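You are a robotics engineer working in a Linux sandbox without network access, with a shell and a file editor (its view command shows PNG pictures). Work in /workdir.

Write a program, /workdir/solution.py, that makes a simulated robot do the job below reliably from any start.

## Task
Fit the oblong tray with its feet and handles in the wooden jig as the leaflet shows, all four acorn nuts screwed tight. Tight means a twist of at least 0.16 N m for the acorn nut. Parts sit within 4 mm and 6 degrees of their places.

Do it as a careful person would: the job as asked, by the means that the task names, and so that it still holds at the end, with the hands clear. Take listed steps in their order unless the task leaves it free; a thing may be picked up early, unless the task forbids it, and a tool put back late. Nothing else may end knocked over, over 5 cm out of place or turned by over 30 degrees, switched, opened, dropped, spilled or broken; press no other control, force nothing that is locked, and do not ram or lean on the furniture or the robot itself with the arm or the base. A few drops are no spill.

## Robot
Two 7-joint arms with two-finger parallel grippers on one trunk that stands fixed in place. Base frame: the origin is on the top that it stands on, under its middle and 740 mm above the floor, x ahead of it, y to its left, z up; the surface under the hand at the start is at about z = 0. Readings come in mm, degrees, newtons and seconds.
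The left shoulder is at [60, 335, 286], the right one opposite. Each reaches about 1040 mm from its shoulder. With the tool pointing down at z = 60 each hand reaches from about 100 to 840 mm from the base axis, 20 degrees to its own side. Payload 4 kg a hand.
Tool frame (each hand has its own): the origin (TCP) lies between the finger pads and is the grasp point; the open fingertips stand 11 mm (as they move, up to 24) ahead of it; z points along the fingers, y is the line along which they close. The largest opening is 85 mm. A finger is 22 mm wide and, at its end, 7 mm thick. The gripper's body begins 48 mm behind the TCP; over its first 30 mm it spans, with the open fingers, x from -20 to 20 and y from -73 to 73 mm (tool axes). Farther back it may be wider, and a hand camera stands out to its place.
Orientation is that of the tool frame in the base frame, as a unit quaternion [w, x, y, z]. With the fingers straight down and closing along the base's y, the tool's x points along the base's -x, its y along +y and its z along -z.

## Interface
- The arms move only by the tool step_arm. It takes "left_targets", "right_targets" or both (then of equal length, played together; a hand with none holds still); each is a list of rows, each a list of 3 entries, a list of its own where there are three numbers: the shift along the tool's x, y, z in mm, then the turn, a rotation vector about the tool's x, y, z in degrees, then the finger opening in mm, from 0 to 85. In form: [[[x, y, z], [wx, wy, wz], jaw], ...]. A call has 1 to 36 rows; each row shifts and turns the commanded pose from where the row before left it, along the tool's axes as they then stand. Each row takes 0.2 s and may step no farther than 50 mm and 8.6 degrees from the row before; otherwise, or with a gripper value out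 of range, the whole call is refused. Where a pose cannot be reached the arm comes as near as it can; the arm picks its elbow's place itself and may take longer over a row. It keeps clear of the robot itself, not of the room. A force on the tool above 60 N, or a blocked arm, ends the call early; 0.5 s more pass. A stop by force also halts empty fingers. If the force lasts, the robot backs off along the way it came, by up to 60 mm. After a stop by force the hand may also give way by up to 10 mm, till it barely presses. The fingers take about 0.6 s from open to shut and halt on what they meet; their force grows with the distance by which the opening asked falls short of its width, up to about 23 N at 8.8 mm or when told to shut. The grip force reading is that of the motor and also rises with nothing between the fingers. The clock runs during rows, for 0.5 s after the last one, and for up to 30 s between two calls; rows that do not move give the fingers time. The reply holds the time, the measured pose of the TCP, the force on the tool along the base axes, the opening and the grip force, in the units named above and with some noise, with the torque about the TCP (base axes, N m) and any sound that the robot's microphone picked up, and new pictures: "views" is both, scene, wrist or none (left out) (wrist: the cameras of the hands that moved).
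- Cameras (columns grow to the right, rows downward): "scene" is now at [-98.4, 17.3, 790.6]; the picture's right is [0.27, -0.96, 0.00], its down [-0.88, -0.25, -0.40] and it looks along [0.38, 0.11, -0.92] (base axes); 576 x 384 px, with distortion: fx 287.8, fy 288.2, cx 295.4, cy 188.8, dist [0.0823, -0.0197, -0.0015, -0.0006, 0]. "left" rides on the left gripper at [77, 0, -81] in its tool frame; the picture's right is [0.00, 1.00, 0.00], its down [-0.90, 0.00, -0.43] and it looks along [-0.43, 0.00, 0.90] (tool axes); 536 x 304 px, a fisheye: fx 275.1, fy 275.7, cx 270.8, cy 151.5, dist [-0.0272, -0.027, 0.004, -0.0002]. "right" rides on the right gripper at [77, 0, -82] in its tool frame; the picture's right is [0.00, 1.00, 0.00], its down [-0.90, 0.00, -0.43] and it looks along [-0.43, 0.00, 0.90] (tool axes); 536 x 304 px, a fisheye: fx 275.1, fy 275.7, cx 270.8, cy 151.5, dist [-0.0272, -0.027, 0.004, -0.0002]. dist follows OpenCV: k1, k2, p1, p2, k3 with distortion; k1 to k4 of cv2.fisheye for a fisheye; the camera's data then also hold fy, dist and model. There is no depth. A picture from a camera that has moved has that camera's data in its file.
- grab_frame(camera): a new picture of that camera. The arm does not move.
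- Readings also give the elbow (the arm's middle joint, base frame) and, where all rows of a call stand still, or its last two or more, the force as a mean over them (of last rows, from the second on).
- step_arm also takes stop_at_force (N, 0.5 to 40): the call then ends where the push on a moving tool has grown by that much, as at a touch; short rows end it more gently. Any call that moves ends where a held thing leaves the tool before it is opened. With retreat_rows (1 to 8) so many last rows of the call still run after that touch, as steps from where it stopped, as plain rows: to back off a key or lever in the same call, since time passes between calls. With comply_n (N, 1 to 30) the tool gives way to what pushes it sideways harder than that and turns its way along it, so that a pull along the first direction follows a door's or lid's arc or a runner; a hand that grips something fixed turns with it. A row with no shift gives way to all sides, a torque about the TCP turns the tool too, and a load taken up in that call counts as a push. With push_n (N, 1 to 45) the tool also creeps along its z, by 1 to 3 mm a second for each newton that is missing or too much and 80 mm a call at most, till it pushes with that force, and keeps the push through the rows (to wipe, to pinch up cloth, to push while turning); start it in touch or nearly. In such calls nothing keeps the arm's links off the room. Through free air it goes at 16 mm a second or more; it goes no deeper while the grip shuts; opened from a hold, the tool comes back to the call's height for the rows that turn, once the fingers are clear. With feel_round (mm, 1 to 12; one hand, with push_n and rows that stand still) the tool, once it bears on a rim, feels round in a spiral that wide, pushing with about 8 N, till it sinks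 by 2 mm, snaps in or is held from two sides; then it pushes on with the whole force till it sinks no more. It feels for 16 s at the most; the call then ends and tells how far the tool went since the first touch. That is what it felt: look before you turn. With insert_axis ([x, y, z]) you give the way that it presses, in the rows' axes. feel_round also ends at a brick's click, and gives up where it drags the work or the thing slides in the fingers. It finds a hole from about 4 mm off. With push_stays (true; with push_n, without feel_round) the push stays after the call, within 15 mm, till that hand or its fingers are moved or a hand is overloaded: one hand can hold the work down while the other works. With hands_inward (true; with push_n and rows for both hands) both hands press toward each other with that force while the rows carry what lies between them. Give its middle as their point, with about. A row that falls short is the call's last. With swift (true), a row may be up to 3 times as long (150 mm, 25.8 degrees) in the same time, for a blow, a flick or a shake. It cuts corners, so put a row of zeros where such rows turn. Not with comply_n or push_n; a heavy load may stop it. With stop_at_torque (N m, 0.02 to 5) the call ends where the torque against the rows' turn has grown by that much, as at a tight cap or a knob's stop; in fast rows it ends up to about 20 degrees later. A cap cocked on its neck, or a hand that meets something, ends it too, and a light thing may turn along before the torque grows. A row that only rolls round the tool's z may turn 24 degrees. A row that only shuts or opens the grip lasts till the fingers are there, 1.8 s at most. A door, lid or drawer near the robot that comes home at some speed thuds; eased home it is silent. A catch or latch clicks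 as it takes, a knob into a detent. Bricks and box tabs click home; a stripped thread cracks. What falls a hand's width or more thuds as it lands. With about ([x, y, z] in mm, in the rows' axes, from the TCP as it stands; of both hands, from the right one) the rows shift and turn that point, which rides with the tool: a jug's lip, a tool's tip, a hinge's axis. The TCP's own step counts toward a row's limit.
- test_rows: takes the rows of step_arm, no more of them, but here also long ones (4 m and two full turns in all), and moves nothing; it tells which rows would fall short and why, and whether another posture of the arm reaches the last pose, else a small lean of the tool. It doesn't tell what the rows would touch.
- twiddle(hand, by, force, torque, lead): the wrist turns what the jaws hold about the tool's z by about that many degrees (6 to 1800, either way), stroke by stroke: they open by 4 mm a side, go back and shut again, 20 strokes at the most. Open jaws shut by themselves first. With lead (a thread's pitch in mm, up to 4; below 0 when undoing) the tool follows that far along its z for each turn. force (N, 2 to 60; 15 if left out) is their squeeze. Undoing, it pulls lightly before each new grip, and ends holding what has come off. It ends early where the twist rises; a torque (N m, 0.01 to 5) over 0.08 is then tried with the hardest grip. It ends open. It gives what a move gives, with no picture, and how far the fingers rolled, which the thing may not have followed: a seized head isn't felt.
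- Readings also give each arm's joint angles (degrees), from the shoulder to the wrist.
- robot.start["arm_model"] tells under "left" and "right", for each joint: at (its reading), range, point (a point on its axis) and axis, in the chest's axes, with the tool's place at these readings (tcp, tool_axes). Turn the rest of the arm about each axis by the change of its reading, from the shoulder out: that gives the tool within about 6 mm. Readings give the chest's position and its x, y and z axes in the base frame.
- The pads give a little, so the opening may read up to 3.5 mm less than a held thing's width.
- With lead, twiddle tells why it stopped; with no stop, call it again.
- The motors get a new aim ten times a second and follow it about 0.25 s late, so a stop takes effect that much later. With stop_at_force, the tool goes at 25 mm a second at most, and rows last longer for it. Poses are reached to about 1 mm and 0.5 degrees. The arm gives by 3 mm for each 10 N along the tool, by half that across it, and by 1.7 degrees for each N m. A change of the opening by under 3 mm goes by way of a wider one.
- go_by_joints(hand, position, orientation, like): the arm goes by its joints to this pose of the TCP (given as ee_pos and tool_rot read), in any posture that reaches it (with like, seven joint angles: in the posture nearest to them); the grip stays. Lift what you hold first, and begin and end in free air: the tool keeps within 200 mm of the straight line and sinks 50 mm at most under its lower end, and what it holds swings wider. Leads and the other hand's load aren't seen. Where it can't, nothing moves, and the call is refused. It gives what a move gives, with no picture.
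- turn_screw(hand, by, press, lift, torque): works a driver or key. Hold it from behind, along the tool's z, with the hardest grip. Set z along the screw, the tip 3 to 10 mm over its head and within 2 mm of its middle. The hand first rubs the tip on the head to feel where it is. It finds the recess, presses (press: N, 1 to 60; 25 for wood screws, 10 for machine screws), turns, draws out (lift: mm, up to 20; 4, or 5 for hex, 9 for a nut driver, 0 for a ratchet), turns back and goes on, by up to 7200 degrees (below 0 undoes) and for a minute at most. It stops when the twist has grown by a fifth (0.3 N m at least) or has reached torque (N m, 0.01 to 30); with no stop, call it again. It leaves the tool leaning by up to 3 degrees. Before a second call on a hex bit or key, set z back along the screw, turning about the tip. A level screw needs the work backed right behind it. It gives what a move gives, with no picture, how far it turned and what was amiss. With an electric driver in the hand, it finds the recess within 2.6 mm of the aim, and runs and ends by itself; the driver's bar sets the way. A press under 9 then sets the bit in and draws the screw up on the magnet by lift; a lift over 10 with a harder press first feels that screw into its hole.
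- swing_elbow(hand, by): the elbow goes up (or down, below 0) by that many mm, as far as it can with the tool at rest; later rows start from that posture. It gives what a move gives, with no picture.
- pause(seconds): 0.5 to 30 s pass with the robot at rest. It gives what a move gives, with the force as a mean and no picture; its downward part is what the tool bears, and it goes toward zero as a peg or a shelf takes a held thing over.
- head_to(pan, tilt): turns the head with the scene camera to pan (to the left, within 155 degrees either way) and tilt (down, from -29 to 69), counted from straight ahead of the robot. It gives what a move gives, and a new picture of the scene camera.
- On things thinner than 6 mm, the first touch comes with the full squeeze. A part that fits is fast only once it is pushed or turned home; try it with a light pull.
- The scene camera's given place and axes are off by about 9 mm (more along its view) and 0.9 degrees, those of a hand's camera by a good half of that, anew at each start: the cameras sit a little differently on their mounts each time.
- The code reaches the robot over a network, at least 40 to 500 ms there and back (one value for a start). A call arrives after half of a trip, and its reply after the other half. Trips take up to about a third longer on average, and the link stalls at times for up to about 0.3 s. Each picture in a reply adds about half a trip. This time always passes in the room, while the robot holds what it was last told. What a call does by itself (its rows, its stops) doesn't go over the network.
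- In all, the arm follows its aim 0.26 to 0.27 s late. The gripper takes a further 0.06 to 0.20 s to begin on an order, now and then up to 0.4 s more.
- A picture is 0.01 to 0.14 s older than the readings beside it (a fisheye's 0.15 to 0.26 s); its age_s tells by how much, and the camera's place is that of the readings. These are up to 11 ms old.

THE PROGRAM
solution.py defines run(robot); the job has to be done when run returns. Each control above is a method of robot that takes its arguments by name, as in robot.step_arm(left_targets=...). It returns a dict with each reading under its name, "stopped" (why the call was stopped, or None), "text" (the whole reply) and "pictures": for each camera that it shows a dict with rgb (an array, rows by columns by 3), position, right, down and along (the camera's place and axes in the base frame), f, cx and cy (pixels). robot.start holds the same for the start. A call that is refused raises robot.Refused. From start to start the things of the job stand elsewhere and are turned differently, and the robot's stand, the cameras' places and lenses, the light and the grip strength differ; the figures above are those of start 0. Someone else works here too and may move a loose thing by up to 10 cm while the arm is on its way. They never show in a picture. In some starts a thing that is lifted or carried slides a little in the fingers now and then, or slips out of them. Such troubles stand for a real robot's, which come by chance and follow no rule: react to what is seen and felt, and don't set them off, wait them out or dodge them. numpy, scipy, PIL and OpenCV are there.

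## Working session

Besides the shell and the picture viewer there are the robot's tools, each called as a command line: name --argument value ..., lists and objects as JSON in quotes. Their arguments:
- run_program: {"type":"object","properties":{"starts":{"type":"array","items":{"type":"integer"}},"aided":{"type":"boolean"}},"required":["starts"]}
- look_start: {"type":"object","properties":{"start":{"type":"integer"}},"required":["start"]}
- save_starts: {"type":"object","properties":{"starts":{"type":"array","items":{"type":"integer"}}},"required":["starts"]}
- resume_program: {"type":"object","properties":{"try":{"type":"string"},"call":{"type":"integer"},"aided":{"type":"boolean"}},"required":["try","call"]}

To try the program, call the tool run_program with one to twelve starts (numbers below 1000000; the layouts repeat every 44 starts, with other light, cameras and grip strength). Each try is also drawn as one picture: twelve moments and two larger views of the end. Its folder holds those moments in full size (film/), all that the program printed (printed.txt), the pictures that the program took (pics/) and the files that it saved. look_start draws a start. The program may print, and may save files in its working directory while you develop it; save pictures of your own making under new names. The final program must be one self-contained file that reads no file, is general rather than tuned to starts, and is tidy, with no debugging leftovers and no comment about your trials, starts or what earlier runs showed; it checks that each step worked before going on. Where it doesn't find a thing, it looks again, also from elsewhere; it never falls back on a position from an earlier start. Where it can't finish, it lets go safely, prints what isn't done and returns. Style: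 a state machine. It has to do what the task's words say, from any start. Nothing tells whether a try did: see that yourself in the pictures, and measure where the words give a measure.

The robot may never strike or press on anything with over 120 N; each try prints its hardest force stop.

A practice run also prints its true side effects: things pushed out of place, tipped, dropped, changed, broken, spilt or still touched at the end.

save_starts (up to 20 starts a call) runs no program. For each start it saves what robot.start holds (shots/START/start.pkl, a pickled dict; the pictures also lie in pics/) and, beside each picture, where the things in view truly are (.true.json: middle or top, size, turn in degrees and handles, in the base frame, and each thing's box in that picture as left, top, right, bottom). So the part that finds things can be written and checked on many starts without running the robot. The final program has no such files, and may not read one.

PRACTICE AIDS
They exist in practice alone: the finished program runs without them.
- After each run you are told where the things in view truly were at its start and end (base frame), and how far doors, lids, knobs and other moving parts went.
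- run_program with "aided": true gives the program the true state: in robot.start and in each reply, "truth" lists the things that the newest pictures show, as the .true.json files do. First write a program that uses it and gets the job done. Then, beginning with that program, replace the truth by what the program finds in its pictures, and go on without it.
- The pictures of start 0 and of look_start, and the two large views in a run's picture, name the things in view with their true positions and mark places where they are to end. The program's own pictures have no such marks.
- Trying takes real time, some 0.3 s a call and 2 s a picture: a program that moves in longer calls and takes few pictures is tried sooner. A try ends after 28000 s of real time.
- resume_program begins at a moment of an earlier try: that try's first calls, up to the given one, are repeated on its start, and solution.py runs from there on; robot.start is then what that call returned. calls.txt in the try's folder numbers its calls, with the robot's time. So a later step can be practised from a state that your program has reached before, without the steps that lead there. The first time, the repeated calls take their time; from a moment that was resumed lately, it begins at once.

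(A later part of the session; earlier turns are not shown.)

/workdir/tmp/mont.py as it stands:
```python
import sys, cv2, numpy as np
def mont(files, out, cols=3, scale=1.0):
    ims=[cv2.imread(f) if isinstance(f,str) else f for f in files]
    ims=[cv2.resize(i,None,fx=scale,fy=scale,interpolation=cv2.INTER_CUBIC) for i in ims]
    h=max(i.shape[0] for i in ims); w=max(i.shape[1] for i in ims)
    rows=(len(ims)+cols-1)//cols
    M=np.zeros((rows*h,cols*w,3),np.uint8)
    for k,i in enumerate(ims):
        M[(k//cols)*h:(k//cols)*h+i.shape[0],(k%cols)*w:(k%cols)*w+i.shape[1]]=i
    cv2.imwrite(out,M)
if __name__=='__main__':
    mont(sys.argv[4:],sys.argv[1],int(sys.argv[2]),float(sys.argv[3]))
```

```bash
cd /workdir; for s in 93 96 97; do echo "=== $s"; awk '/^\[[0-9]+s/{t=$1} /plan |HARNESS|^[a-z]/{print t,$0}' runs/037_start$s/log.txt | cut -c1-170; done; cat tmp/lg.sh
```

```text
=== 93
[152s       plan foot (398.3 -88.1 0.0 y53.8 t0.0) q0.72 -> foot 1: left cost 1.0 skew 0.7 goal (651.6 22.1 11.0 y90.0 t0.0)
[190s       plan foot (324.9 -161.6 0.0 y3.8 t0.0) q0.93 -> foot 2: left cost 0.3 skew 0.2 goal (651.7 -81.9 11.0 y0.0 t0.0)
[229s       plan foot (211.7 60.6 0.0 y-9.6 t0.0) q0.94 -> foot 3: left cost 0.5 skew 0.2 goal (447.6 22.0 11.0 y0.0 t0.0)
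[264s       plan foot (131.9 53.9 0.0 y13.2 t0.0) q1.11 -> foot 4: left cost 0.5 skew 0.2 goal (447.7 -82.0 11.0 y90.0 t0.0)
[318s       plan tray (860.4 152.0 0.0 y21.3 t0.0) q1.00 -> tray: left cost 3.1 skew 0.0 goal (549.7 -29.9 43.0 y0.0 t0.0)
[337s the tray has slipped out of the fingers
[360s       plan tray (866.8 141.9 0.0 y20.6 t0.0) q1.00 -> tray: left cost 5.0 skew 0.6 goal (549.7 -29.9 43.0 y0.0 t0.0)
[445s       plan handle (320.2 -67.5 0.0 y-0.1 t0.0) q0.86 -> handle 1: right cost 0.4 skew 0.1 goal (651.7 -29.9 46.0 y-180.0 t0.0)
[478s       plan handle (171.4 -166.6 0.0 y59.9 t0.0) q0.80 -> handle 2: left cost 0.2 skew 0.0 goal (447.7 -30.0 46.0 y-180.0 t0.0)
[493s the fingers have met something beside the handle
[532s       plan handle (171.6 -166.9 0.0 y59.8 t0.0) q1.00 -> handle 2: left cost 0.5 skew 0.0 goal (447.7 -30.0 46.0 y-180.0 t0.0)
[573s       plan nut (548.4 132.9 0.0 y-4.8 t0.0) q0.71 -> nut 1: left cost 0.5 skew 0.2 goal (651.6 22.1 56.0 y60.0 t0.0)
[735s       plan nut (384.9 156.8 0.0 y2.5 t0.0) q0.76 -> nut 2: right cost 0.5 skew 0.2 goal (651.7 -81.9 56.0 y-60.0 t0.0)
[918s       plan nut (245.7 -59.6 0.0 y-3.6 t0.0) q1.02 -> nut 3: right cost 0.6 skew 0.2 goal (447.6 22.0 56.0 y30.0 t0.0)
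[1094s       plan nut (151.1 9.4 0.0 y-5.1 t0.0) q1.19 -> nut 4: right cost 0.8 skew 0.2 goal (447.7 -82.0 56.0 y30.0 t0.0)
[1244s the tray is fitted and its four nuts are tight
=== 96
[172s       plan foot (404.3 2.1 0.0 y17.5 t0.0) q0.92 -> foot 1: left cost 0.3 skew 0.0 goal (703.2 73.0 11.0 y0.0 t0.0)
[212s       plan foot (302.4 70.1 0.0 y-17.4 t0.0) q0.71 -> foot 2: left cost 0.6 skew 0.2 goal (703.2 -31.0 11.0 y-180.0 t0.0)
[261s       plan foot (425.4 315.9 0.0 y1.5 t0.0) q0.87 -> foot 3: left cost 0.4 skew 0.2 goal (499.2 73.0 11.0 y0.0 t0.0)
[302s       plan foot (213.9 306.5 0.0 y78.7 t0.0) q1.08 -> foot 4: right cost 0.2 skew 0.0 goal (499.2 -31.0 11.0 y0.0 t0.0)
[393s       plan handle (618.8 -131.8 0.0 y127.1 t0.0) q0.73 -> None: right cost 0.4 skew 0.0 goal (400.0 216.0 0.0 y135.0 t0.0)
[431s       plan tray (874.4 15.5 0.0 y69.3 t0.0) q1.00 -> tray: left cost 4.3 skew 1.2 goal (601.2 21.0 43.0 y0.0 t0.0)
[526s       plan handle (398.4 217.7 0.0 y135.1 t0.0) q1.00 -> handle 1: left cost 0.6 skew 0.1 goal (703.2 21.0 46.0 y-180.0 t0.0)
[560s       plan handle (280.8 -146.7 0.0 y78.8 t0.0) q0.64 -> handle 2: left cost 0.3 skew 0.0 goal (499.2 21.0 46.0 y-180.0 t0.0)
[578s the handle has slipped out of the fingers
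[645s       plan handle (272.9 -146.6 10.2 y79.9 t95.5) q1.00 -> None: left RESCUE w50 cost 1.4 skew 1.0 goal (259.8 -154.2 10.2 y34.9 t95.5)
[658s the fingers have missed the handle
[686s       plan handle (291.9 -153.9 10.2 y79.4 t95.5) q1.00 -> None: left RESCUE w50 cost 1.3 skew 1.0 goal (260.0 -154.3 10.2 y34.4 t95.5)
[696s the fingers have missed the handle
[738s       plan handle (309.3 -161.5 10.2 y79.5 t95.5) q1.00 -> None: left RESCUE w3 cost 1.9 skew 1.3 goal (244.4 -144.2 10.2 y79.5 t95.5)
[754s the fingers have met something beside the handle
[812s       plan handle (280.2 -97.3 10.2 y78.4 t95.5) q1.00 -> None: left cost 2.9 skew 0.7 goal (208.0 56.0 0.0 y180.0 t0.0)
[880s       plan handle (199.9 57.3 0.0 y-0.6 t0.0) q1.00 -> handle 2: left cost 0.6 skew 0.1 goal (499.2 21.0 46.0 y0.0 t0.0)
[919s       plan nut (559.3 238.1 0.0 y-0.7 t0.0) q0.71 -> nut 1: left cost 0.7 skew 0.0 goal (703.2 73.0 56.0 y0.0 t0.0)
[1135s       plan nut (391.8 -130.9 0.0 y1.8 t0.0) q1.06 -> nut 2: right cost 1.4 skew 0.2 goal (703.2 -31.0 56.0 y-90.0 t0.0)
[1313s       plan nut (273.5 -56.2 0.0 y-3.2 t0.0) q1.15 -> nut 3: right cost 0.9 skew 0.2 goal (499.2 73.0 56.0 y90.0 t0.0)
[1470s       plan nut (269.6 226.8 0.0 y1.1 t0.0) q0.84 -> nut 4: right cost 0.5 skew 0.0 goal (499.2 -31.0 56.0 y0.0 t0.0)
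[1648s the tray is fitted and its four nuts are tight
=== 97
[216s       plan foot (180.5 -236.7 0.0 y-16.0 t0.0) q1.08 -> foot 1: left cost 0.4 skew 0.2 goal (328.2 101.5 11.0 y0.0 t0.0)
[267s       plan foot (493.1 -288.0 0.0 y-2.9 t0.0) q0.85 -> foot 2: left cost 0.5 skew 0.2 goal (432.2 101.6 11.0 y-90.0 t0.0)
[313s       plan foot (345.6 -361.9 0.0 y44.8 t0.0) q0.96 -> foot 3: left cost 0.4 skew 0.2 goal (328.2 -102.5 11.0 y0.0 t0.0)
[354s       plan foot (391.2 -387.4 0.0 y21.6 t0.0) q0.66 -> foot 4: right cost 0.4 skew 0.2 goal (432.2 -102.4 11.0 y90.0 t0.0)
[409s       plan nut (486.2 -92.8 0.0 y-1.4 t0.0) q1.25 -> None: right cost 0.4 skew 0.0 goal (464.0 -328.0 0.0 y-45.0 t0.0)
[465s       plan nut (439.5 -174.5 0.0 y-0.9 t0.0) q1.08 -> None: right cost 0.3 skew 0.2 goal (272.0 248.0 0.0 y0.0 t0.0)
[524s       plan tray (400.2 375.9 0.0 y147.5 t0.0) q1.00 -> tray: left cost 2.9 skew 0.2 goal (380.2 -0.5 43.0 y90.0 t0.0)
[562s the tray's holes can't be lined up
[657s       plan tray (434.5 377.3 0.0 y135.7 t0.0) q1.00 -> tray: left cost 3.1 skew 0.2 goal (380.2 -0.5 43.0 y90.0 t0.0)
[748s       plan handle (473.2 -223.0 0.0 y85.1 t0.0) q1.09 -> handle 1: right cost 0.2 skew 0.1 goal (380.2 101.5 46.0 y90.0 t0.0)
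[792s       plan handle (264.7 -220.2 0.0 y128.1 t0.0) q0.74 -> handle 2: left cost 0.2 skew 0.0 goal (380.2 -102.5 46.0 y90.0 t0.0)
[855s       plan nut (270.7 248.9 0.0 y0.4 t0.0) q1.00 -> nut 1: right cost 0.5 skew 0.2 goal (328.2 101.5 56.0 y0.0 t0.0)
[1029s       plan nut (464.1 -328.3 0.0 y-3.1 t0.0) q1.00 -> nut 2: right cost 0.5 skew 0.2 goal (432.2 101.6 56.0 y30.0 t0.0)
[1191s       plan nut (295.5 -307.7 0.0 y0.3 t0.0) q0.74 -> nut 3: left cost 0.6 skew 0.2 goal (328.2 -102.5 56.0 y30.0 t0.0)
[1377s       plan nut (401.6 -490.5 0.0 y-1.1 t0.0) q1.18 -> nut 4: right cost 0.5 skew 0.2 goal (432.2 -102.4 56.0 y30.0 t0.0)
[1545s the tray is fitted and its four nuts are tight
#!/bin/bash
# lg.sh RUN FROM TO : log lines between sim times
awk -v a=$2 -v b=$3 '/^\[[0-9]+s/{t=substr($1,2)+0} t>=a && t<=b' /workdir/runs/$1/log.txt | sed -E "s/, 'hardest press[^}]*so far': '[0-9]+ N'//; s/, 'stops so far': [0-9]+//" | grep -v "^ *#[0-9]* [a-z_]* {'\(hardest press of base, trunk or arm so far': '[0-9]* N'\|stops so far': [0-9]*\)}$" | grep -v "swing {" | cut -c1-${4:-250}
```

```bash
cd /workdir && awk '/^\[[0-9]+s/{t=$1} /plan |HARNESS|^[a-z]/{print t,$0}' runs/037_start94/log.txt | cut -c1-170; grep -E '^\[' runs/037_start94/log.txt | awk '{print $1,$4}' | tr '\n' ' '
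```

```text
[188s       plan foot (138.8 -37.5 0.0 y-12.0 t0.0) q0.94 -> foot 1: left cost 0.8 skew 0.2 goal (327.7 301.3 11.0 y90.0 t0.0)
[209s the foot has slipped out of the fingers
[264s       plan foot (142.4 -65.9 11.4 y-49.9 t90.0) q1.00 -> None: left cost 0.9 skew 0.0 goal (560.0 -8.0 0.0 y45.0 t0.0)
[321s       plan foot (559.2 -5.9 0.0 y-40.7 t0.0) q1.00 -> foot 1: left cost 0.5 skew 0.2 goal (327.7 301.3 11.0 y90.0 t0.0)
[390s       plan foot (85.7 -91.0 0.0 y59.0 t0.0) q0.65 -> foot 2: left cost 0.4 skew 0.2 goal (431.7 301.4 11.0 y90.0 t0.0)
[410s the foot has slipped out of the fingers
[480s       plan foot (209.5 -50.0 0.0 y68.3 t0.0) q1.00 -> foot 2: right cost 0.7 skew 0.2 goal (431.7 301.4 11.0 y-180.0 t0.0)
[534s       plan foot (200.0 -193.8 0.0 y-0.3 t0.0) q1.06 -> foot 3: left cost 0.4 skew 0.2 goal (327.7 97.3 11.0 y0.0 t0.0)
[585s       plan foot (133.0 -232.2 0.0 y23.5 t0.0) q0.89 -> foot 4: left cost 0.3 skew 0.2 goal (431.7 97.4 11.0 y0.0 t0.0)
[644s       plan nut (412.5 48.6 0.0 y4.9 t0.0) q1.02 -> None: left cost 1.1 skew 0.7 goal (496.0 -40.0 0.0 y0.0 t0.0)
[710s       plan nut (264.0 135.3 0.0 y11.8 t0.0) q0.76 -> None: right cost 0.2 skew 0.0 goal (592.0 -8.0 0.0 y0.0 t0.0)
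[780s       plan nut (272.3 289.5 0.0 y-1.9 t0.0) q0.83 -> None: right cost 0.1 skew 0.0 goal (560.0 -104.0 0.0 y-90.0 t0.0)
[846s       plan tray (389.5 468.8 0.0 y17.8 t0.0) q1.00 -> tray: left cost 3.1 skew 0.0 goal (379.7 199.3 43.0 y-90.0 t0.0)
[930s       plan handle (397.3 -81.6 0.0 y33.7 t0.0) q0.88 -> handle 1: right cost 0.4 skew 0.1 goal (379.7 301.3 46.0 y90.0 t0.0)
[974s       plan handle (377.4 -245.0 0.0 y90.9 t0.0) q1.03 -> handle 2: left cost 0.2 skew 0.0 goal (379.7 97.3 46.0 y90.0 t0.0)
[1058s       plan nut (496.7 -41.1 0.0 y3.5 t0.0) q1.00 -> nut 1: left cost 0.8 skew 0.2 goal (327.7 301.3 56.0 y-60.0 t0.0)
[1219s       plan nut (592.5 -8.1 0.0 y7.5 t0.0) q1.00 -> nut 2: left cost 0.5 skew 0.2 goal (431.7 301.4 56.0 y30.0 t0.0)
[1284s       plan nut (560.8 -106.1 0.0 y6.9 t0.0) q1.00 -> nut 2: left cost 0.6 skew 0.2 goal (431.7 301.4 56.0 y-60.0 t0.0)
[1449s       plan nut (299.5 -24.3 0.0 y6.8 t0.0) q0.75 -> nut 3: left cost 0.6 skew 0.2 goal (327.7 97.3 56.0 y30.0 t0.0)
[1664s       plan nut (540.7 -23.5 0.0 y1.7 t0.0) q1.00 -> nut 4: left cost 0.4 skew 0.2 goal (431.7 97.4 56.0 y0.0 t0.0)
[1834s the tray is fitted and its four nuts are tight
[0s survey [24s measure_jig [131s choose [131s take_stock [131s study [173s take_stock [173s study [181s take_stock [181s study [188s take_stock [188s choose [192s approach [197s grasp [209s carry [211s recover [216s choose [216s take_stock [216s study [242s take_stock [242s study [264s take_stock [264s choose [264s inspect [264s choose [264s approach [272s grasp [284s carry [290s set_down [301s choose [301s take_stock [301s study [321s take_stock [321s choose [321s inspect [321s choose [321s approach [327s grasp [339s carry [344s seat [370s carry [374s seat [384s release [390s choose [393s approach [398s grasp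 [410s carry [413s recover [418s choose [418s take_stock [418s study [448s take_stock [448s study [473s take_stock [473s choose [473s inspect [480s choose [483s approach [488s grasp [500s carry [505s seat [528s release [534s choose [542s approach [550s grasp [561s carry [564s seat [580s release [585s choose [587s approach [594s grasp [606s carry [610s seat [626s release [632s choose [632s inspect [644s choose [648s approach [655s grasp [666s carry [669s set_down [680s choose [680s take_stock [680s study [710s take_stock [710s choose [722s approach [729s grasp [740s carry [744s set_down [755s choose [755s take_stock [755s study [780s take_stock [780s choose [785s approach [791s grasp [802s carry [807s set_down [817s choose [817s take_stock [817s study [846s take_stock [846s choose [856s approach [863s grasp [878s carry [887s line_up_tray [904s seat [912s release [917s choose [917s inspect [930s choose [930s approach [936s grasp [947s carry [952s seat [969s release [974s choose [984s approach [992s grasp [1004s carry [1008s seat [1020s release [1032s choose [1032s inspect [1058s choose [1058s approach [1065s grasp [1076s carry [1080s seat [1089s release [1095s choose [1095s reach_nut [1105s run_down [1194s tighten [1210s gauge [1219s choose [1219s approach [1228s choose [1228s take_stock [1228s study [1250s take_stock [1250s study [1284s take_stock [1284s choose [1290s approach [1294s grasp [1306s carry [1311s seat [1319s release [1325s choose [1325s reach_nut [1334s run_down [1424s tighten [1440s gauge [1449s choose [1449s approach [1456s grasp [1468s carry [1471s seat [1480s release [1486s choose [1486s reach_nut [1497s run_down [1508s tighten [1534s run_down [1544s tighten [1570s run_down [1638s tighten [1655s gauge [1664s choose [1664s approach [1671s grasp [1682s carry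 [1685s seat [1694s release [1699s choose [1699s reach_nut [1709s run_down [1799s tighten [1825s gauge [1834s choose [1834s inspect [1834s choose 
```

```bash
cd /workdir && bash tmp/lg.sh 037_start93 478 545 220; echo ======; bash tmp/lg.sh 037_start96 560 885 220; echo ======; bash tmp/lg.sh 037_start97 524 748 220
```

```text
[478s #321 cpu32] choose
      plan handle (171.4 -166.6 0.0 y59.9 t0.0) q0.80 -> handle 2: left cost 0.2 skew 0.0 goal (447.7 -30.0 46.0 y-180.0 t0.0)
[486s #326 cpu32] approach
      relocate L58 handle was err[-0.6 0.4 -0.7 y-0.1 T0 z0] -> (171.2 -166.7 0.0 y59.8 t0.0) err[-0.8 0.3 -0.7 y-0.2 T0 z0]
[493s #330 cpu32] grasp
the fingers have met something beside the handle
[498s #333 cpu32] recover
[502s #335 cpu32] choose
[502s #335 cpu32] take_stock
[502s #335 cpu32] study
      fit at_rest L59 handle (171.6 -166.9 0.0 y59.8 t0.0) m0.75 s1.00 d[-0.5 -0.2  0.   0.   0.  -0. ] err[-0.4 0.1 -0.7 y-0.2 T0 z0]
      examine L[59, 60] at [ 171. -167.   24.] -> handle (171.6 -166.9 0.0 y59.8 t0.0) q0.78 err[-0.4 0.1 -0.7 y-0.2 T0 z0]
      spot L59 
      spot L60 nut-lying q0.21 (-147 -40 12) err[-299.7 -35.0 -3.1 y-0.0 T0 z0]
[523s #345 cpu34] take_stock
      stock nut (384.9 156.8 0.0 y2.5 t0.0) q0.76 sure
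      stock nut (548.4 132.9 0.0 y-4.8 t0.0) q0.71 sure
      stock nut (245.7 -59.6 0.0 y-3.6 t0.0) q1.02 sure
      stock nut (151.1 9.4 0.0 y-5.1 t0.0) q1.19 sure
      stock handle (171.6 -166.9 0.0 y59.8 t0.0) q1.00 sure
      stock nut (-147.4 -40.4 11.6 y91.5 t89.0) q0.21 
[523s #345 cpu34] choose
[523s #345 cpu34] inspect
      fit shows L61 handle (650.5 -30.2 46.0 y0.2 t0.0) m0.47 s0.73 d[-1.1 -0.2  0.   0.   0.   0.2] err[-0.5 -0.2 -0.7 y0.2 T0 z46]
      spot L61 
[532s #350 cpu34] choose
      plan handle (171.6 -166.9 0.0 y59.8 t0.0) q1.00 -> handle 2: left cost 0.5 skew 0.0 goal (447.7 -30.0 46.0 y-180.0 t0.0)
[532s #351 cpu34] approach
      relocate L62 handle was err[-0.4 0.1 -0.7 y-0.2 T0 z0] -> (171.1 -166.5 0.0 y59.8 t0.0) err[-0.9 0.5 -0.7 y-0.2 T0 z0]
[539s #355 cpu35] grasp
      fit gripped L63 handle (171.4 -166.7 0.0 y59.7 t0.0) m0.95 s0.60 d[ 0.3 -0.2  0.   0.   0.  -0.1] err[-0.6 0.3 -0.7 y-0.3 T0 z0]
======
[560s #341 cpu29] choose
      plan handle (280.8 -146.7 0.0 y78.8 t0.0) q0.64 -> handle 2: left cost 0.3 skew 0.0 goal (499.2 21.0 46.0 y-180.0 t0.0)
[560s #342 cpu29] approach
      relocate L60 handle was err[0.8 0.3 -0.7 y0.8 T0 z0] -> (280.8 -146.3 0.0 y78.4 t0.0) err[0.8 0.7 -0.7 y0.4 T0 z0]
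[568s #346 cpu29] grasp
      fit gripped L61 handle (280.3 -146.1 0.0 y78.6 t0.0) m0.93 s0.54 d[-0.5  0.2  0.   0.   0.   0.2] err[0.3 -0.1 -0.7 y0.6 T1 z0]
[578s #353 cpu29] carry
      #355 step_arm {'STOP': 'stopped in row 9 (left hand): the held thing left the tool; the commanded pose is now the measured one'}
the handle has slipped out of the fingers
[581s #355 cpu30] recover
[581s #355 cpu30] choose
[581s #355 cpu30] take_stock
[581s #355 cpu30] study
      examine L[62, 63] at [ 352. -110.   24.] -> NONE
      examine L[62, 63, 64] at [ 352. -110.   24.] -> NONE
      spot L62 handle-lying q0.23 (274 -146 10) err[2.0 2.6 -0.1 y-0.2 T95 z-4]
      spot L63 handle-lying q0.99 (274 -146 10) err[1.5 2.3 -0.1 y-0.2 T95 z-4] | nut q0.00 (442 -30 46) err[50.5 101.9 45.5 y-0.0 T0 z0] | nut q0.00 (440 46 46) err[48.7 177.5 45.5 y-0.0 T0 z0]
      spot L64 handle-lying q0.23 (275 -146 10) err[2.3 2.5 -0.1 y-0.2 T95 z-4]
[607s #368 cpu31] take_stock
[607s #368 cpu31] study
      fit at_rest L65 handle (272.9 -146.6 10.2 y79.9 t95.5) m0.72 s0.97 d[-0.3 -0.2  0.  -0.   0.   0. ] err[0.7 1.6 -0.1 y-0.1 T95 z-4]
      examine L[65, 66] at [ 270. -170.    8.] -> handle (272.9 -146.6 10.2 y79.9 t95.5) q0.72 err[0.7 1.6 -0.1 y-0.1 T95 z-4]
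      spot L65 nut q0.00 (424 -38 46) err[33.1 94.3 45.5 y-0.0 T0 z0]
      spot L66 
[627s #378 cpu32] take_stock
      stock nut (559.3 238.1 0.0 y-0.7 t0.0) q0.71 sure
      stock nut (391.8 -130.9 0.0 y1.8 t0.0) q1.06 sure
      stock nut (273.5 -56.2 0.0 y-3.2 t0.0) q1.15 sure
      stock nut (269.6 226.8 0.0 y1.1 t0.0) q0.84 sure
      stock nut (441.5 -30.1 46.0 y0.0 t0.0) q0.00 
      stock nut (439.7 45.5 46.0 y0.0 t0.0) q0.00 
      stock handle (272.9 -146.6 10.2 y79.9 t95.5) q1.00 sure
      stock nut (424.1 -37.7 46.0 y0.0 t0.0) q0.00 
[627s #378 cpu32] choose
[627s #378 cpu32] inspect
      fit shows L67 handle (703.5 20.6 46.0 y-0.5 t0.0) m0.91 s0.19 d[ 0.3 -0.4  0.   0.   0.  -0.5] err[0.5 0.6 -0.7 y-0.5 T0 z46]
      fit shows L68 handle (703.7 21.6 46.0 y-0.2 t0.0) m0.89 s0.91 d[ 0.5  0.6  0.   0.   0.  -0.2] err[0.7 1.6 -0.7 y-0.2 T0 z46]
      spot L67 
[645s #387 cpu33] choose
      plan handle (272.9 -146.6 10.2 y79.9 t95.5) q1.00 -> None: left RESCUE w50 cost 1.4 skew 1.0 goal (259.8 -154.2 10.2 y34.9 t95.5)
[650s #389 cpu37] approach
      fit relocate L69 handle (273.4 -146.5 9.8 y79.8 t96.7) m0.76 s1.00 d[ 0.4  0.1 -0.4  1.2 -0.2 -0.1] err[1.1 1.8 -1.0 y-0.2 T95 z-4]
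      relocate L69 handle was err[0.7 1.6 -0.1 y-0.1 T95 z-4] -> (272.9 -146.6 10.2 y79.9 t95.5) err[0.7 1.6 -0.1 y-0.1 T95 z-4]
[658s #393 cpu37] grasp
the fingers have missed the handle
[666s #397 cpu37] recover
[670s #399 cpu37] choose
[670s #399 cpu37] take_stock
[670s #399 cpu37] study
      fit at_rest L70 handle (291.9 -153.9 10.2 y79.4 t95.5) m0.74 s0.98 d[ 0.2 -0.2  0.  -0.  -0.  -0.1] err[1.4 1.3 -0.1 y0.4 T95 z-4]
      examine L[70, 71] at [ 269. -170.    8.] -> handle (291.9 -153.9 10.2 y79.4 t95.5) q0.73 err[1.4 1.3 -0.1 y0.4 T95 z-4]
      spot L70 
      spot L71 
[678s #407 cpu39] take_stock
      stock nut (559.3 238.1 0.0 y-0.7 t0.0) q0.71 sure
      stock nut (391.8 -130.9 0.0 y1.8 t0.0) q1.06 sure
      stock nut (273.5 -56.2 0.0 y-3.2 t0.0) q1.15 sure
      stock nut (269.6 226.8 0.0 y1.1 t0.0) q0.84 sure
      stock handle (291.9 -153.9 10.2 y79.4 t95.5) q1.00 sure
[678s #407 cpu39] choose
[678s #407 cpu39] inspect
      fit shows L72 handle (703.8 21.4 46.0 y-0.2 t0.0) m0.92 s1.00 d[ 0.6  0.5  0.   0.   0.  -0.2] err[0.8 1.4 -0.7 y-0.2 T0 z46]
      spot L72 
[686s #411 cpu39] choose
      plan handle (291.9 -153.9 10.2 y79.4 t95.5) q1.00 -> None: left RESCUE w50 cost 1.3 skew 1.0 goal (260.0 -154.3 10.2 y34.4 t95.5)
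[686s #412 cpu43] approach
      fit relocate L73 handle (291.4 -154.1 9.6 y77.6 t96.5) m0.76 s1.00 d[-0.5 -0.2 -0.6  0.9 -0.4  0.1] err[1.0 1.1 -1.2 y-1.4 T95 z-4]
      relocate L73 handle was err[1.4 1.3 -0.1 y0.4 T95 z-4] -> (291.9 -153.9 10.2 y79.4 t95.5) err[1.4 1.3 -0.1 y0.4 T95 z-4]
[696s #416 cpu43] grasp
      #420 step_arm {'STOP': 'stopped in row 1 (left hand): the held thing left the tool; the commanded pose is now the measured one'}
the fingers have missed the handle
[703s #420 cpu43] recover
[706s #422 cpu43] choose
[706s #422 cpu43] take_stock
[706s #422 cpu43] study
      fit at_rest L74 handle (309.3 -161.5 10.2 y79.5 t95.5) m0.75 s0.98 d[ 0.   0.   0.   0.  -0.  -0.2] err[0.9 1.7 -0.1 y-0.5 T95 z-4]
      examine L[74, 75] at [ 287. -178.    8.] -> handle (309.3 -161.5 10.2 y79.5 t95.5) q0.82 err[0.9 1.7 -0.1 y-0.5 T95 z-4]
      spot L74 nut q0.00 (426 16 46) err[34.6 147.8 45.5 y-0.0 T0 z0] | nut q0.00 (430 -46 46) err[39.1 86.5 45.5 y-0.0 T0 z0]
      spot L75 
[729s #432 cpu45] take_stock
      stock nut (559.3 238.1 0.0 y-0.7 t0.0) q0.71 sure
      stock nut (391.8 -130.9 0.0 y1.8 t0.0) q1.06 sure
      stock nut (273.5 -56.2 0.0 y-3.2 t0.0) q1.15 sure
      stock nut (269.6 226.8 0.0 y1.1 t0.0) q0.84 sure
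      stock handle (309.3 -161.5 10.2 y79.5 t95.5) q1.00 sure
      stock nut (425.6 15.8 46.0 y0.0 t0.0) q0.00 
      stock nut (430.1 -45.5 46.0 y0.0 t0.0) q0.00 
[729s #432 cpu45] choose
[729s #432 cpu45] inspect
      fit shows L76 handle (703.1 21.6 46.0 y-0.2 t0.0) m0.79 s0.99 d[-0.1  0.6  0.   0.   0.  -0.2] err[0.1 1.6 -0.7 y-0.2 T0 z46]
      spot L76 
[738s #437 cpu45] choose
      plan handle (309.3 -161.5 10.2 y79.5 t95.5) q1.00 -> None: left RESCUE w3 cost 1.9 skew 1.3 goal (244.4 -144.2 10.2 y79.5 t95.5)
[742s #439 cpu47] approach
      fit relocate L77 handle (309.0 -161.4 10.5 y80.7 t98.6) m0.82 s0.72 d[-0.2  0.1  0.3  3.1 -0.4  0. ] err[0.7 2.0 -1.1 y0.7 T95 z-4]
      relocate L77 handle was err[0.9 1.7 -0.1 y-0.5 T95 z-4] -> (309.3 -161.5 10.2 y79.5 t95.5) err[0.9 1.7 -0.1 y-0.5 T95 z-4]
[754s #444 cpu47] grasp
the fingers have met something beside the handle
[759s #447 cpu47] recover
[763s #449 cpu47] choose
[763s #449 cpu47] take_stock
[763s #449 cpu47] study
      examine L[78, 79] at [ 305. -185.    8.] -> NONE
      examine L[78, 79, 80] at [ 305. -185.    8.] -> NONE
      spot L78 handle-lying q1.05 (280 -98 10) err[1.1 1.8 -0.1 y0.5 T95 z-4]
      spot L79 handle-lying q0.85 (281 -98 10) err[1.5 1.1 -0.1 y0.0 T95 z-4]
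      spot L80 handle-lying q0.43 (280 -98 10) err[1.1 1.0 -0.1 y0.5 T95 z-4]
[790s #464 cpu49] take_stock
[790s #464 cpu49] study
      fit at_rest L81 handle (280.2 -97.3 10.2 y78.4 t95.5) m0.76 s1.00 d[-0.   0.2  0.  -0.  -0.  -0.1] err[1.3 2.0 -0.1 y0.4 T95 z-4]
      examine L[81, 82] at [ 276. -122.    8.] -> handle (280.2 -97.3 10.2 y78.4 t95.5) q0.78 err[1.3 2.0 -0.1 y0.4 T95 z-4]
      spot L81 nut q0.00 (439 -32 46) err[48.2 100.4 45.5 y-0.0 T0 z0]
      spot L82 
[805s #472 cpu50] take_stock
      stock nut (559.3 238.1 0.0 y-0.7 t0.0) q0.71 sure
      stock nut (391.8 -130.9 0.0 y1.8 t0.0) q1.06 sure
      stock nut (273.5 -56.2 0.0 y-3.2 t0.0) q1.15 sure
      stock nut (269.6 226.8 0.0 y1.1 t0.0) q0.84 sure
      stock handle (280.2 -97.3 10.2 y78.4 t95.5) q1.00 sure
      stock nut (439.2 -31.6 46.0 y0.0 t0.0) q0.00 
[805s #472 cpu50] choose
[805s #472 cpu50] inspect
      fit shows L83 handle (702.9 21.2 46.0 y-0.1 t0.0) m0.75 s0.89 d[-0.3  0.2  0.   0.   0.  -0.1] err[-0.1 1.2 -0.7 y-0.1 T0 z46]
      spot L83 
[812s #476 cpu51] choose
      plan handle (280.2 -97.3 10.2 y78.4 t95.5) q1.00 -> None: left cost 2.9 skew 0.7 goal (208.0 56.0 0.0 y180.0 t0.0)
[818s #479 cpu51] approach
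      fit relocate L84 handle (280.8 -96.8 8.0 y-103.6 t84.9) m0.67 s1.00 d[  0.6   0.5  -2.2 -10.3   2.3   0.2] err[2.0 2.5 2.1 y-1.6 T95 z-4]
      relocate L84 handle was err[1.3 2.0 -0.1 y0.4 T95 z-4] -> (280.2 -97.3 10.2 y78.4 t95.5) err[1.3 2.0 -0.1 y0.4 T95 z-4]
[825s #483 cpu51] grasp
      fit gripped L85 handle (281.6 -95.9 10.2 y78.7 t95.5) m0.54 s0.97 d[1.4 1.4 0.  0.  0.  0.3] err[1.9 3.4 -0.1 y-0.3 T95 z-4]
[836s #490 cpu51] carry
[843s #492 cpu51] set_down
      HELD handle  err[3.2 0.2 -3.5 y0.0 T14 z25] w 50.2 50.9
      lowered: off goal [-0.5  0.5 -0.1  0.   0.1  0.1] F[-1.0, 0.1, -2.0] w50.2 touch
[853s #498 cpu51] choose
[853s #498 cpu51] take_stock
[853s #498 cpu51] study
      fit at_rest L87 handle (199.9 57.3 0.0 y-0.6 t0.0) m0.69 s1.00 d[-0.1  0.2  0.   0.   0.   0. ] err[0.9 1.3 -0.7 y-0.6 T0 z0]
      examine L[87, 88] at [208.  56.  24.] -> handle (199.9 57.3 0.0 y-0.6 t0.0) q0.67 err[0.9 1.3 -0.7 y-0.6 T0 z0]
      spot L87 nut q0.00 (440 8 46) err[48.6 140.0 45.5 y-0.0 T0 z0]
      spot L88 
[869s #507 cpu53] take_stock
      stock nut (559.3 238.1 0.0 y-0.7 t0.0) q0.71 sure
      stock nut (391.8 -130.9 0.0 y1.8 t0.0) q1.06 sure
      stock nut (273.5 -56.2 0.0 y-3.2 t0.0) q1.15 sure
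      stock nut (269.6 226.8 0.0 y1.1 t0.0) q0.84 sure
      stock handle (199.9 57.3 0.0 y-0.6 t0.0) q1.00 sure
      stock nut (439.6 8.0 46.0 y0.0 t0.0) q0.00 
[869s #507 cpu53] choose
[869s #507 cpu53] inspect
      fit shows L89 handle (703.9 21.3 46.0 y0.1 t0.0) m0.85 s1.00 d[0.7 0.3 0.  0.  0.  0.1] err[0.9 1.3 -0.7 y0.1 T0 z46]
      spot L89 
[880s #511 cpu53] choose
      plan handle (199.9 57.3 0.0 y-0.6 t0.0) q1.00 -> handle 2: left cost 0.6 skew 0.1 goal (499.2 21.0 46.0 y0.0 t0.0)
[880s #512 cpu53] approach
      relocate L90 handle was err[0.9 1.3 -0.7 y-0.6 T0 z0] -> (199.9 58.0 0.0 y-0.3 t0.0) err[0.9 2.0 -0.7 y-0.3 T0 z0]
======
[524s #285 cpu36] take_stock
      stock handle (473.2 -223.0 0.0 y85.1 t0.0) q1.09 sure
      stock tray (400.2 375.9 0.0 y147.5 t0.0) q1.00 sure
      stock handle (264.7 -220.2 0.0 y128.1 t0.0) q0.74 sure
      stock nut (295.5 -307.7 0.0 y0.3 t0.0) q0.74 sure
      stock nut (401.6 -490.5 0.0 y-1.1 t0.0) q1.18 sure
      stock nut (464.1 -328.3 0.0 y-3.1 t0.0) q1.00 sure
      stock nut (270.7 248.9 0.0 y0.4 t0.0) q1.00 sure
[524s #285 cpu36] choose
      plan tray (400.2 375.9 0.0 y147.5 t0.0) q1.00 -> tray: left cost 2.9 skew 0.2 goal (380.2 -0.5 43.0 y90.0 t0.0)
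[537s #290 cpu36] approach
      fit relocate L51 tray (400.8 378.7 0.0 y148.3 t0.0) m0.68 s0.63 d[0.6 2.8 0.  0.  0.  0.7] err[0.8 2.7 -0.4 y0.3 T0 z0]
      relocate L51 tray was err[0.2 -0.1 -0.4 y-0.5 T0 z0] -> (400.2 375.9 0.0 y147.5 t0.0) err[0.2 -0.1 -0.4 y-0.5 T0 z0]
[543s #294 cpu36] grasp
      fit relocate L52 tray (396.7 382.3 0.0 y147.0 t0.0) m0.70 s0.55 d[-3.5  6.3  0.   0.   0.  -0.6] err[-3.3 6.3 -0.4 y-1.0 T0 z0]
      relocate L52 tray was err[0.2 -0.1 -0.4 y-0.5 T0 z0] -> (400.2 375.9 0.0 y147.5 t0.0) err[0.2 -0.1 -0.4 y-0.5 T0 z0]
[556s #302 cpu36] carry
[562s #304 cpu37] line_up_tray
      fit find_holes L53 holes (381.2 0.0 125.1 y90.6 t4.0) m0.98 s1.00 d[-0.2 -0.8  0.2  0.2  0.1 -0.2] err[0.4 -1.0 -0.4 y-0.4 T4 z118]
      fit find_holes L54 holes (378.7 -3.4 79.6 y91.5 t8.0) m0.78 s1.00 d[ 1.1  2.2  0.5  0.   0.  -0. ] err[-0.3 -4.6 -2.9 y1.5 T0 z82]
      fit find_holes L55 holes (380.0 3.4 84.8 y87.9 t8.1) m1.00 s1.00 d[-0.  -0.7  0.2  0.2  0.2  0.1] err[0.1 -0.2 -0.8 y-0.1 T8 z60]
      fit find_holes L56 holes (378.9 -3.7 81.1 y91.6 t7.9) m0.80 s1.00 d[ 1.1  2.   0.5 -0.   0.  -0.1] err[-0.1 -4.9 -2.4 y1.6 T0 z82]
      fit find_holes L57 holes (380.1 3.8 84.9 y87.7 t8.2) m1.00 s1.00 d[-0.1 -1.3 -0.2  0.4  0.2  0. ] err[0.2 0.2 -0.6 y-0.3 T7 z62]
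      fit find_holes L58 holes (379.4 -4.6 81.0 y91.5 t8.7) m0.78 s1.00 d[ 1.1  1.9  0.8  0.  -0.  -0.1] err[-0.6 -5.0 -2.5 y1.5 T1 z81]
      fit find_holes L59 holes (381.0 2.0 84.5 y87.6 t8.2) m1.00 s1.00 d[-0.1 -0.7  0.2  0.1  0.2  0.1] err[0.1 0.4 -1.0 y-0.4 T8 z60]
      fit find_holes L60 holes (380.2 3.9 88.9 y88.1 t8.8) m0.78 s1.00 d[-1.3 -3.8  0.  -0.2 -0.3 -0.6] err[-0.6 5.5 4.4 y-1.9 T0 z83]
      fit find_holes L61 holes (380.0 -3.2 74.5 y90.8 t7.3) m0.78 s0.95 d[ 0.8 -2.   0.4  0.3  0.  -0.3] err[0.9 0.6 -3.0 y-0.2 T9 z49]
the tray's holes can't be lined up
[607s #333 cpu38] recover
[607s #333 cpu38] put_away
[622s #338 cpu39] carry
[625s #340 cpu39] set_down
      lowered: off goal [ 0.2 -0.8  0.6  0.2 -0.3  0.3] F[-0.5, -0.2, -2.0] w2.3 touch
[634s #344 cpu39] choose
[634s #344 cpu39] take_stock
[634s #344 cpu39] study
      fit search L62 tray (434.4 376.9 0.0 y136.0 t0.0) m0.85 s0.84 d[10.4  0.9  0.   0.   0.  -4. ] err[0.4 -0.1 -0.4 y1.0 T0 z0]
      fit search L63 tray (444.5 387.9 0.0 y124.7 t0.0) m0.41 s0.83 d[-3.5  3.9  0.   0.   0.   4.7] err[10.5 10.9 -0.4 y-10.3 T0 z0]
      fit examine_tray L62 tray (434.5 377.3 0.0 y135.7 t0.0) m0.76 s0.84 d[-0.1  0.2  0.   0.   0.  -0.1] err[0.5 0.3 -0.4 y0.7 T0 z0]
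      examine_tray L[62, 63] -> tray (434.5 377.3 0.0 y135.7 t0.0) q0.79 err[0.5 0.3 -0.4 y0.7 T0 z0]
      spot L62 
      spot L63 
[650s #353 cpu40] take_stock
      stock handle (473.2 -223.0 0.0 y85.1 t0.0) q1.09 sure
      stock handle (264.7 -220.2 0.0 y128.1 t0.0) q0.74 sure
      stock nut (295.5 -307.7 0.0 y0.3 t0.0) q0.74 sure
      stock nut (401.6 -490.5 0.0 y-1.1 t0.0) q1.18 sure
      stock nut (464.1 -328.3 0.0 y-3.1 t0.0) q1.00 sure
      stock nut (270.7 248.9 0.0 y0.4 t0.0) q1.00 sure
      stock tray (434.5 377.3 0.0 y135.7 t0.0) q1.00 sure
[650s #353 cpu40] choose
[650s #353 cpu40] inspect
      fit shows L64 foot (328.6 102.4 11.0 y90.3 t0.0) m0.58 s1.00 d[0.4 0.9 0.  0.  0.  0.3] err[0.6 0.4 -0.5 y0.3 T0 z11]
      fit shows L64 foot (433.0 102.7 11.0 y90.0 t0.0) m0.60 s0.67 d[ 0.8  1.2  0.   0.   0.  -0. ] err[1.0 0.7 -0.5 y-0.0 T0 z11]
      fit shows L64 foot (328.3 -102.9 11.0 y89.9 t0.0) m0.88 s1.00 d[ 0.  -0.4  0.   0.   0.  -0.1] err[0.3 -0.9 -0.5 y-0.1 T0 z11]
      fit shows L64 foot (433.0 -103.0 11.0 y89.9 t0.0) m0.86 s1.00 d[ 0.8 -0.5  0.   0.   0.  -0.1] err[1.0 -1.0 -0.5 y-0.1 T0 z11]
      spot L64 
[657s #357 cpu40] choose
      plan tray (434.5 377.3 0.0 y135.7 t0.0) q1.00 -> tray: left cost 3.1 skew 0.2 goal (380.2 -0.5 43.0 y90.0 t0.0)
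[659s #359 cpu40] approach
      fit relocate L65 tray (436.3 379.7 0.0 y136.3 t0.0) m0.63 s0.63 d[1.8 2.4 0.  0.  0.  0.6] err[2.3 2.7 -0.4 y1.3 T0 z0]
      relocate L65 tray was err[0.5 0.3 -0.4 y0.7 T0 z0] -> (434.5 377.3 0.0 y135.7 t0.0) err[0.5 0.3 -0.4 y0.7 T0 z0]
[665s #363 cpu40] grasp
      fit relocate L66 tray (436.6 377.5 0.0 y137.6 t0.0) m0.58 s0.54 d[2.1 0.2 0.  0.  0.  1.9] err[2.6 0.5 -0.4 y2.6 T0 z0]
      relocate L66 tray was err[0.5 0.3 -0.4 y0.7 T0 z0] -> (434.5 377.3 0.0 y135.7 t0.0) err[0.5 0.3 -0.4 y0.7 T0 z0]
[680s #371 cpu40] carry
[686s #373 cpu40] line_up_tray
      fit find_holes L67 holes (384.1 -2.7 114.9 y89.9 t5.9) m0.54 s1.00 d[ 2.2 -3.7  0.4  0.3  0.  -1.1] err[1.3 -2.8 -9.6 y-0.1 T4 z117]
      fit find_holes L68 holes (380.9 3.3 115.7 y89.0 t4.1) m0.50 s0.72 d[ 2.7  1.9 -0.3  0.   0.   0.2] err[-1.7 1.8 -8.7 y-1.0 T4 z117]
      fit find_holes L69 holes (382.9 0.0 124.4 y90.1 t3.8) m0.98 s1.00 d[-0.2  0.1  0.6 -0.  -0.2 -0. ] err[0.1 -1.0 0.0 y0.1 T4 z117]
      fit find_holes L70 holes (378.7 0.7 83.8 y90.0 t0.3) m1.00 s1.00 d[-0.4 -0.1  0.4  0.1 -0.3 -0.1] err[0.6 -0.3 -0.6 y0.0 T1 z82]
      fit find_holes L71 holes (379.8 0.3 68.9 y89.9 t0.1) m0.97 s1.00 d[-0.4  0.1  0.5  0.1 -0.3 -0.2] err[-0.2 -0.8 -0.5 y-0.1 T0 z68]
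[722s #393 cpu42] seat
      lowered: off goal [ 0.3 -0.   0.4  0.3  0.  -0. ] F[-0.7, -1.0, -2.6] w2.6 touch
[730s #395 cpu42] release
      fit shows L72 tray (381.1 -0.5 43.0 y90.6 t0.0) m0.66 s0.59 d[ 0.9 -0.1  0.   0.   0.   0.6] err[1.1 -0.5 -0.4 y0.6 T0 z43]
[736s #399 cpu42] choose
[736s #399 cpu42] inspect
      fit shows L73 tray (380.9 -0.5 43.0 y90.0 t0.0) m0.96 s0.88 d[ 0.7 -0.   0.   0.   0.  -0.1] err[0.9 -0.5 -0.4 y-0.0 T0 z43]
      spot L73 
[748s #405 cpu42] choose
      plan handle (473.2 -223.0 0.0 y85.1 t0.0) q1.09 -> handle 1: right cost 0.2 skew 0.1 goal (380.2 101.5 46.0 y90.0 t0.0)
[748s #406 cpu43] approach
      relocate L74 handle was err[1.2 0.0 -0.7 y0.1 T0 z0] -> (471.8 -224.2 0.0 y84.9 t0.0) err[-0.2 -1.2 -0.7 y-0.1 T0 z0]
```

```bash
cd /workdir && cat dev/load.py; cat tmp/looks.py; python3 tmp/looks.py 2 1.5 037_start97:53,54,67,68; ls runs | wc -l; du -sh runs
```

```text
import glob as _g, sys as _s, pickle, json, time
_s.path.insert(0,'/workdir/tmp')
from mont import mont
for _f in sorted(_g.glob('/workdir/src/[a-z]_*.py')): exec(compile(open(_f).read(),_f,'exec'))
np.set_printoptions(precision=2,suppress=True,linewidth=200)
def start(s): return pickle.load(open(f'/workdir/shots/{s}/start.pkl','rb'))
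def snap(r,n):
    d=pickle.load(open(_g.glob(f'/workdir/runs/{r:03d}*/snap_{n:03d}_*')[0],'rb')); return d
def truth(s):
    out=[]
    for c in('scene','left','right'):
        for t in json.load(open(f'/workdir/shots/{s}/pics/000_{c}.true.json'))['things']:
            if not any(t['name']==o['name'] and np.allclose(t['centre'],o['centre'],atol=3) for o in out): out.append(t)
    return out
def tool_of(r,side):
    q=r[side+'_tool_rot']; T=shift(*r[side+'_ee_pos']); T[:3,:3]=Rotation.from_quat([*q[1:],q[0]]).as_matrix(); return T
MOUNT0={'left':vec(3.54,-12.16,-10.15,-0.49,-0.5,0.04),'right':vec(-0.75,-0.72,0.02,-0.27,0,-0.26),'scene':vec(1.96,-0.7,8,-0.26,0.17,0.1)}
_cams={}
def cams(s):
    if s not in _cams:
        st=start(s); _cams[s]={c:Camera(table_colour(st['pictures'][c]),MOUNT0[c].copy() if s==0 else np.zeros(6)) for c in('scene','left','right')}
    return _cams[s]
def mkview(pic,r,name,cam):
    B=[TRUNK]; blocks=[]
    for side in SIDES:
        T=tool_of(r,side); w=min(85,max(0,r[side+'_gripper_width']))
        if side==name: blocks=[carry(T,b) for b in finger_blocks(w)]
        else: B.append(carry_balls(T,hand_balls(round(w))))
        B.append(link_balls(side,vec(*r[side+'_elbow']),wrist_of(T)))
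    return View(pic,cam,np.vstack(B),blocks)
def startview(s,name):
    st=start(s); return mkview(st['pictures'][name],st,name,cams(s)[name])
def snapview(r,n):
    d=snap(r,n); p=d['pic']
    name='scene' if p['model']!='fisheye' else min(SIDES,key=lambda s:np.linalg.norm(vec(*d['last'][s+'_ee_pos'])-p['position']))
    v=mkview(p,d['last'],name,cams(0)[name]); v.tool=tool_of(d['last'],name) if name!='scene' else None; v.truth=d.get('truth'); v.last=d['last']
    return v
def draw(view,items,k=2,crop=None,reach=1.5):
    im=cv2.resize((255*np.clip(view.picture['rgb']/255.,0,1)**0.75).astype(np.uint8)[...,::-1],None,fx=k,fy=k,interpolation=cv2.INTER_CUBIC)
    for kind,pose in items:
        P,_=edge_points(kind,pose,view.lens)
        for u in view.lens.project(carry(pose,P)): cv2.circle(im,tuple(np.round((u+.5)*k-.5).astype(int)),1 if k>3 else 0,(255,0,0),-1)
        if reach:
            for u in Edges(view,kind,pose,reach).pixels: cv2.circle(im,tuple(np.round((u+.5)*k-.5).astype(int)),1 if k>3 else 0,(0,255,0),-1)
    if crop:
        c=view.lens.project(carry(items[0][1],middle(items[0][0])))*k
        im=cv2.getRectSubPix(im,crop,(float(round(c[0])),float(round(c[1]))))
    return im
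def tpose(t):
    """true pose of an upright thing"""
    return upright(*t['centre'][:2],t['foot_top_z'][0],t['yaw'])
KIND={'tray foot':'foot','oblong tray':'tray','tray handle':'handle','acorn nut':'nut','leaflet':'leaflet'}
def ps(P): return f"{place(P).round(2)} yaw {yaw_of(P):.2f} tilt {tilt_of(P):.2f}"
def home(side): return shift(300, 305 * OUTWARD[side], 830) @ turn(y=-35) @ turn(z=180) @ DOWN @ shift(z=HAND)
def parked(side):
    T=home(side); return np.vstack([carry_balls(T,hand_balls(40)),link_balls(side,posture(side,T)[1],wrist_of(T))])
def truebench(s,L=None):
    L=L or pickle.load(open('/workdir/dev/layouts.pkl','rb')); l=L[s]; T=truth(s)
    tray=[tpose(t) for t in T if 'oblong' in t['name']][0]
    lf=[tpose(t) for t in T if 'leaflet' in t['name']][0]
    jig=l.get('cjig')
    if jig is None: jig=shift(*(place(tray)-place(l['tray']))*(0.8,0.8,0))@l['jig']
    b=Bench(l['top'],jig,lf,l.get('cwall',l['wall']@shift(y=10)))
    b.loose=[Thing(KIND[t['name']],tpose(t),1.0,True) for t in T if KIND.get(t['name']) in SEAT_HEIGHT]; b.slots=slots_of(jig)
    return b
import zlib
def look(run,n,final_mount=True):
    D=sorted(_g.glob(f'/workdir/runs/{run}*'),key=len)[0]; d=pickle.loads(zlib.decompress(open(f'{D}/look_{n:03d}.pkl','rb').read()))
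    d['pic']['rgb']=cv2.imdecode(d['pic']['rgb'],1); mount=d['mount']
    if final_mount and not mount.any():
        st=sorted(_g.glob(f'{D}/state_*'))
        if st: mount=state(st[0])['cameras'][d['name']].mount
    v=mkview(d['pic'],d['last'],d['name'],Camera(d['wood'],mount)); v.d=d; v.truth=d['truth']; v.number=n
    if d['name']!='scene': v.tool=tool_of(d['last'],d['name'])
    if d['bench']:
        B=d['bench']; v.bench=Bench(B['top'].astype(float),B['jig'],B['leaflet'],B['wall'],[Thing(*p) for p in B['loose']],slots_of(B['jig']))
        for s,f in zip(v.bench.slots,B['filled']): s.filled=f
        v.bench.untouched=B.get('untouched',False)
    return v
class _U(pickle.Unpickler):
    def persistent_load(self,n): return globals()[n]
def state(f):
    import io; return _U(io.BytesIO(zlib.decompress(open(f,'rb').read()))).load()
exec(open('dev/load.py').read())
import sys
cols=int(sys.argv[1]); sc=float(sys.argv[2]); ims=[]
for a in sys.argv[3:]:
    r,n=a.split(':')
    for k in n.split(','):
        for j in (range(int(k.split('-')[0]),int(k.split('-')[1])+1) if '-' in k else [int(k)]):
            v=look(r,j); im=(255*(v.picture['rgb'][...,::-1]/255.)**0.8).astype(np.uint8).copy(); cv2.putText(im,f"{r} L{j} {v.d['state']} {v.d['name']}",(5,15),0,0.5,(0,255,0)); ims.append(im)
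mont(ims,'tmp/m.png',cols,sc)
126
6.1G	runs
```

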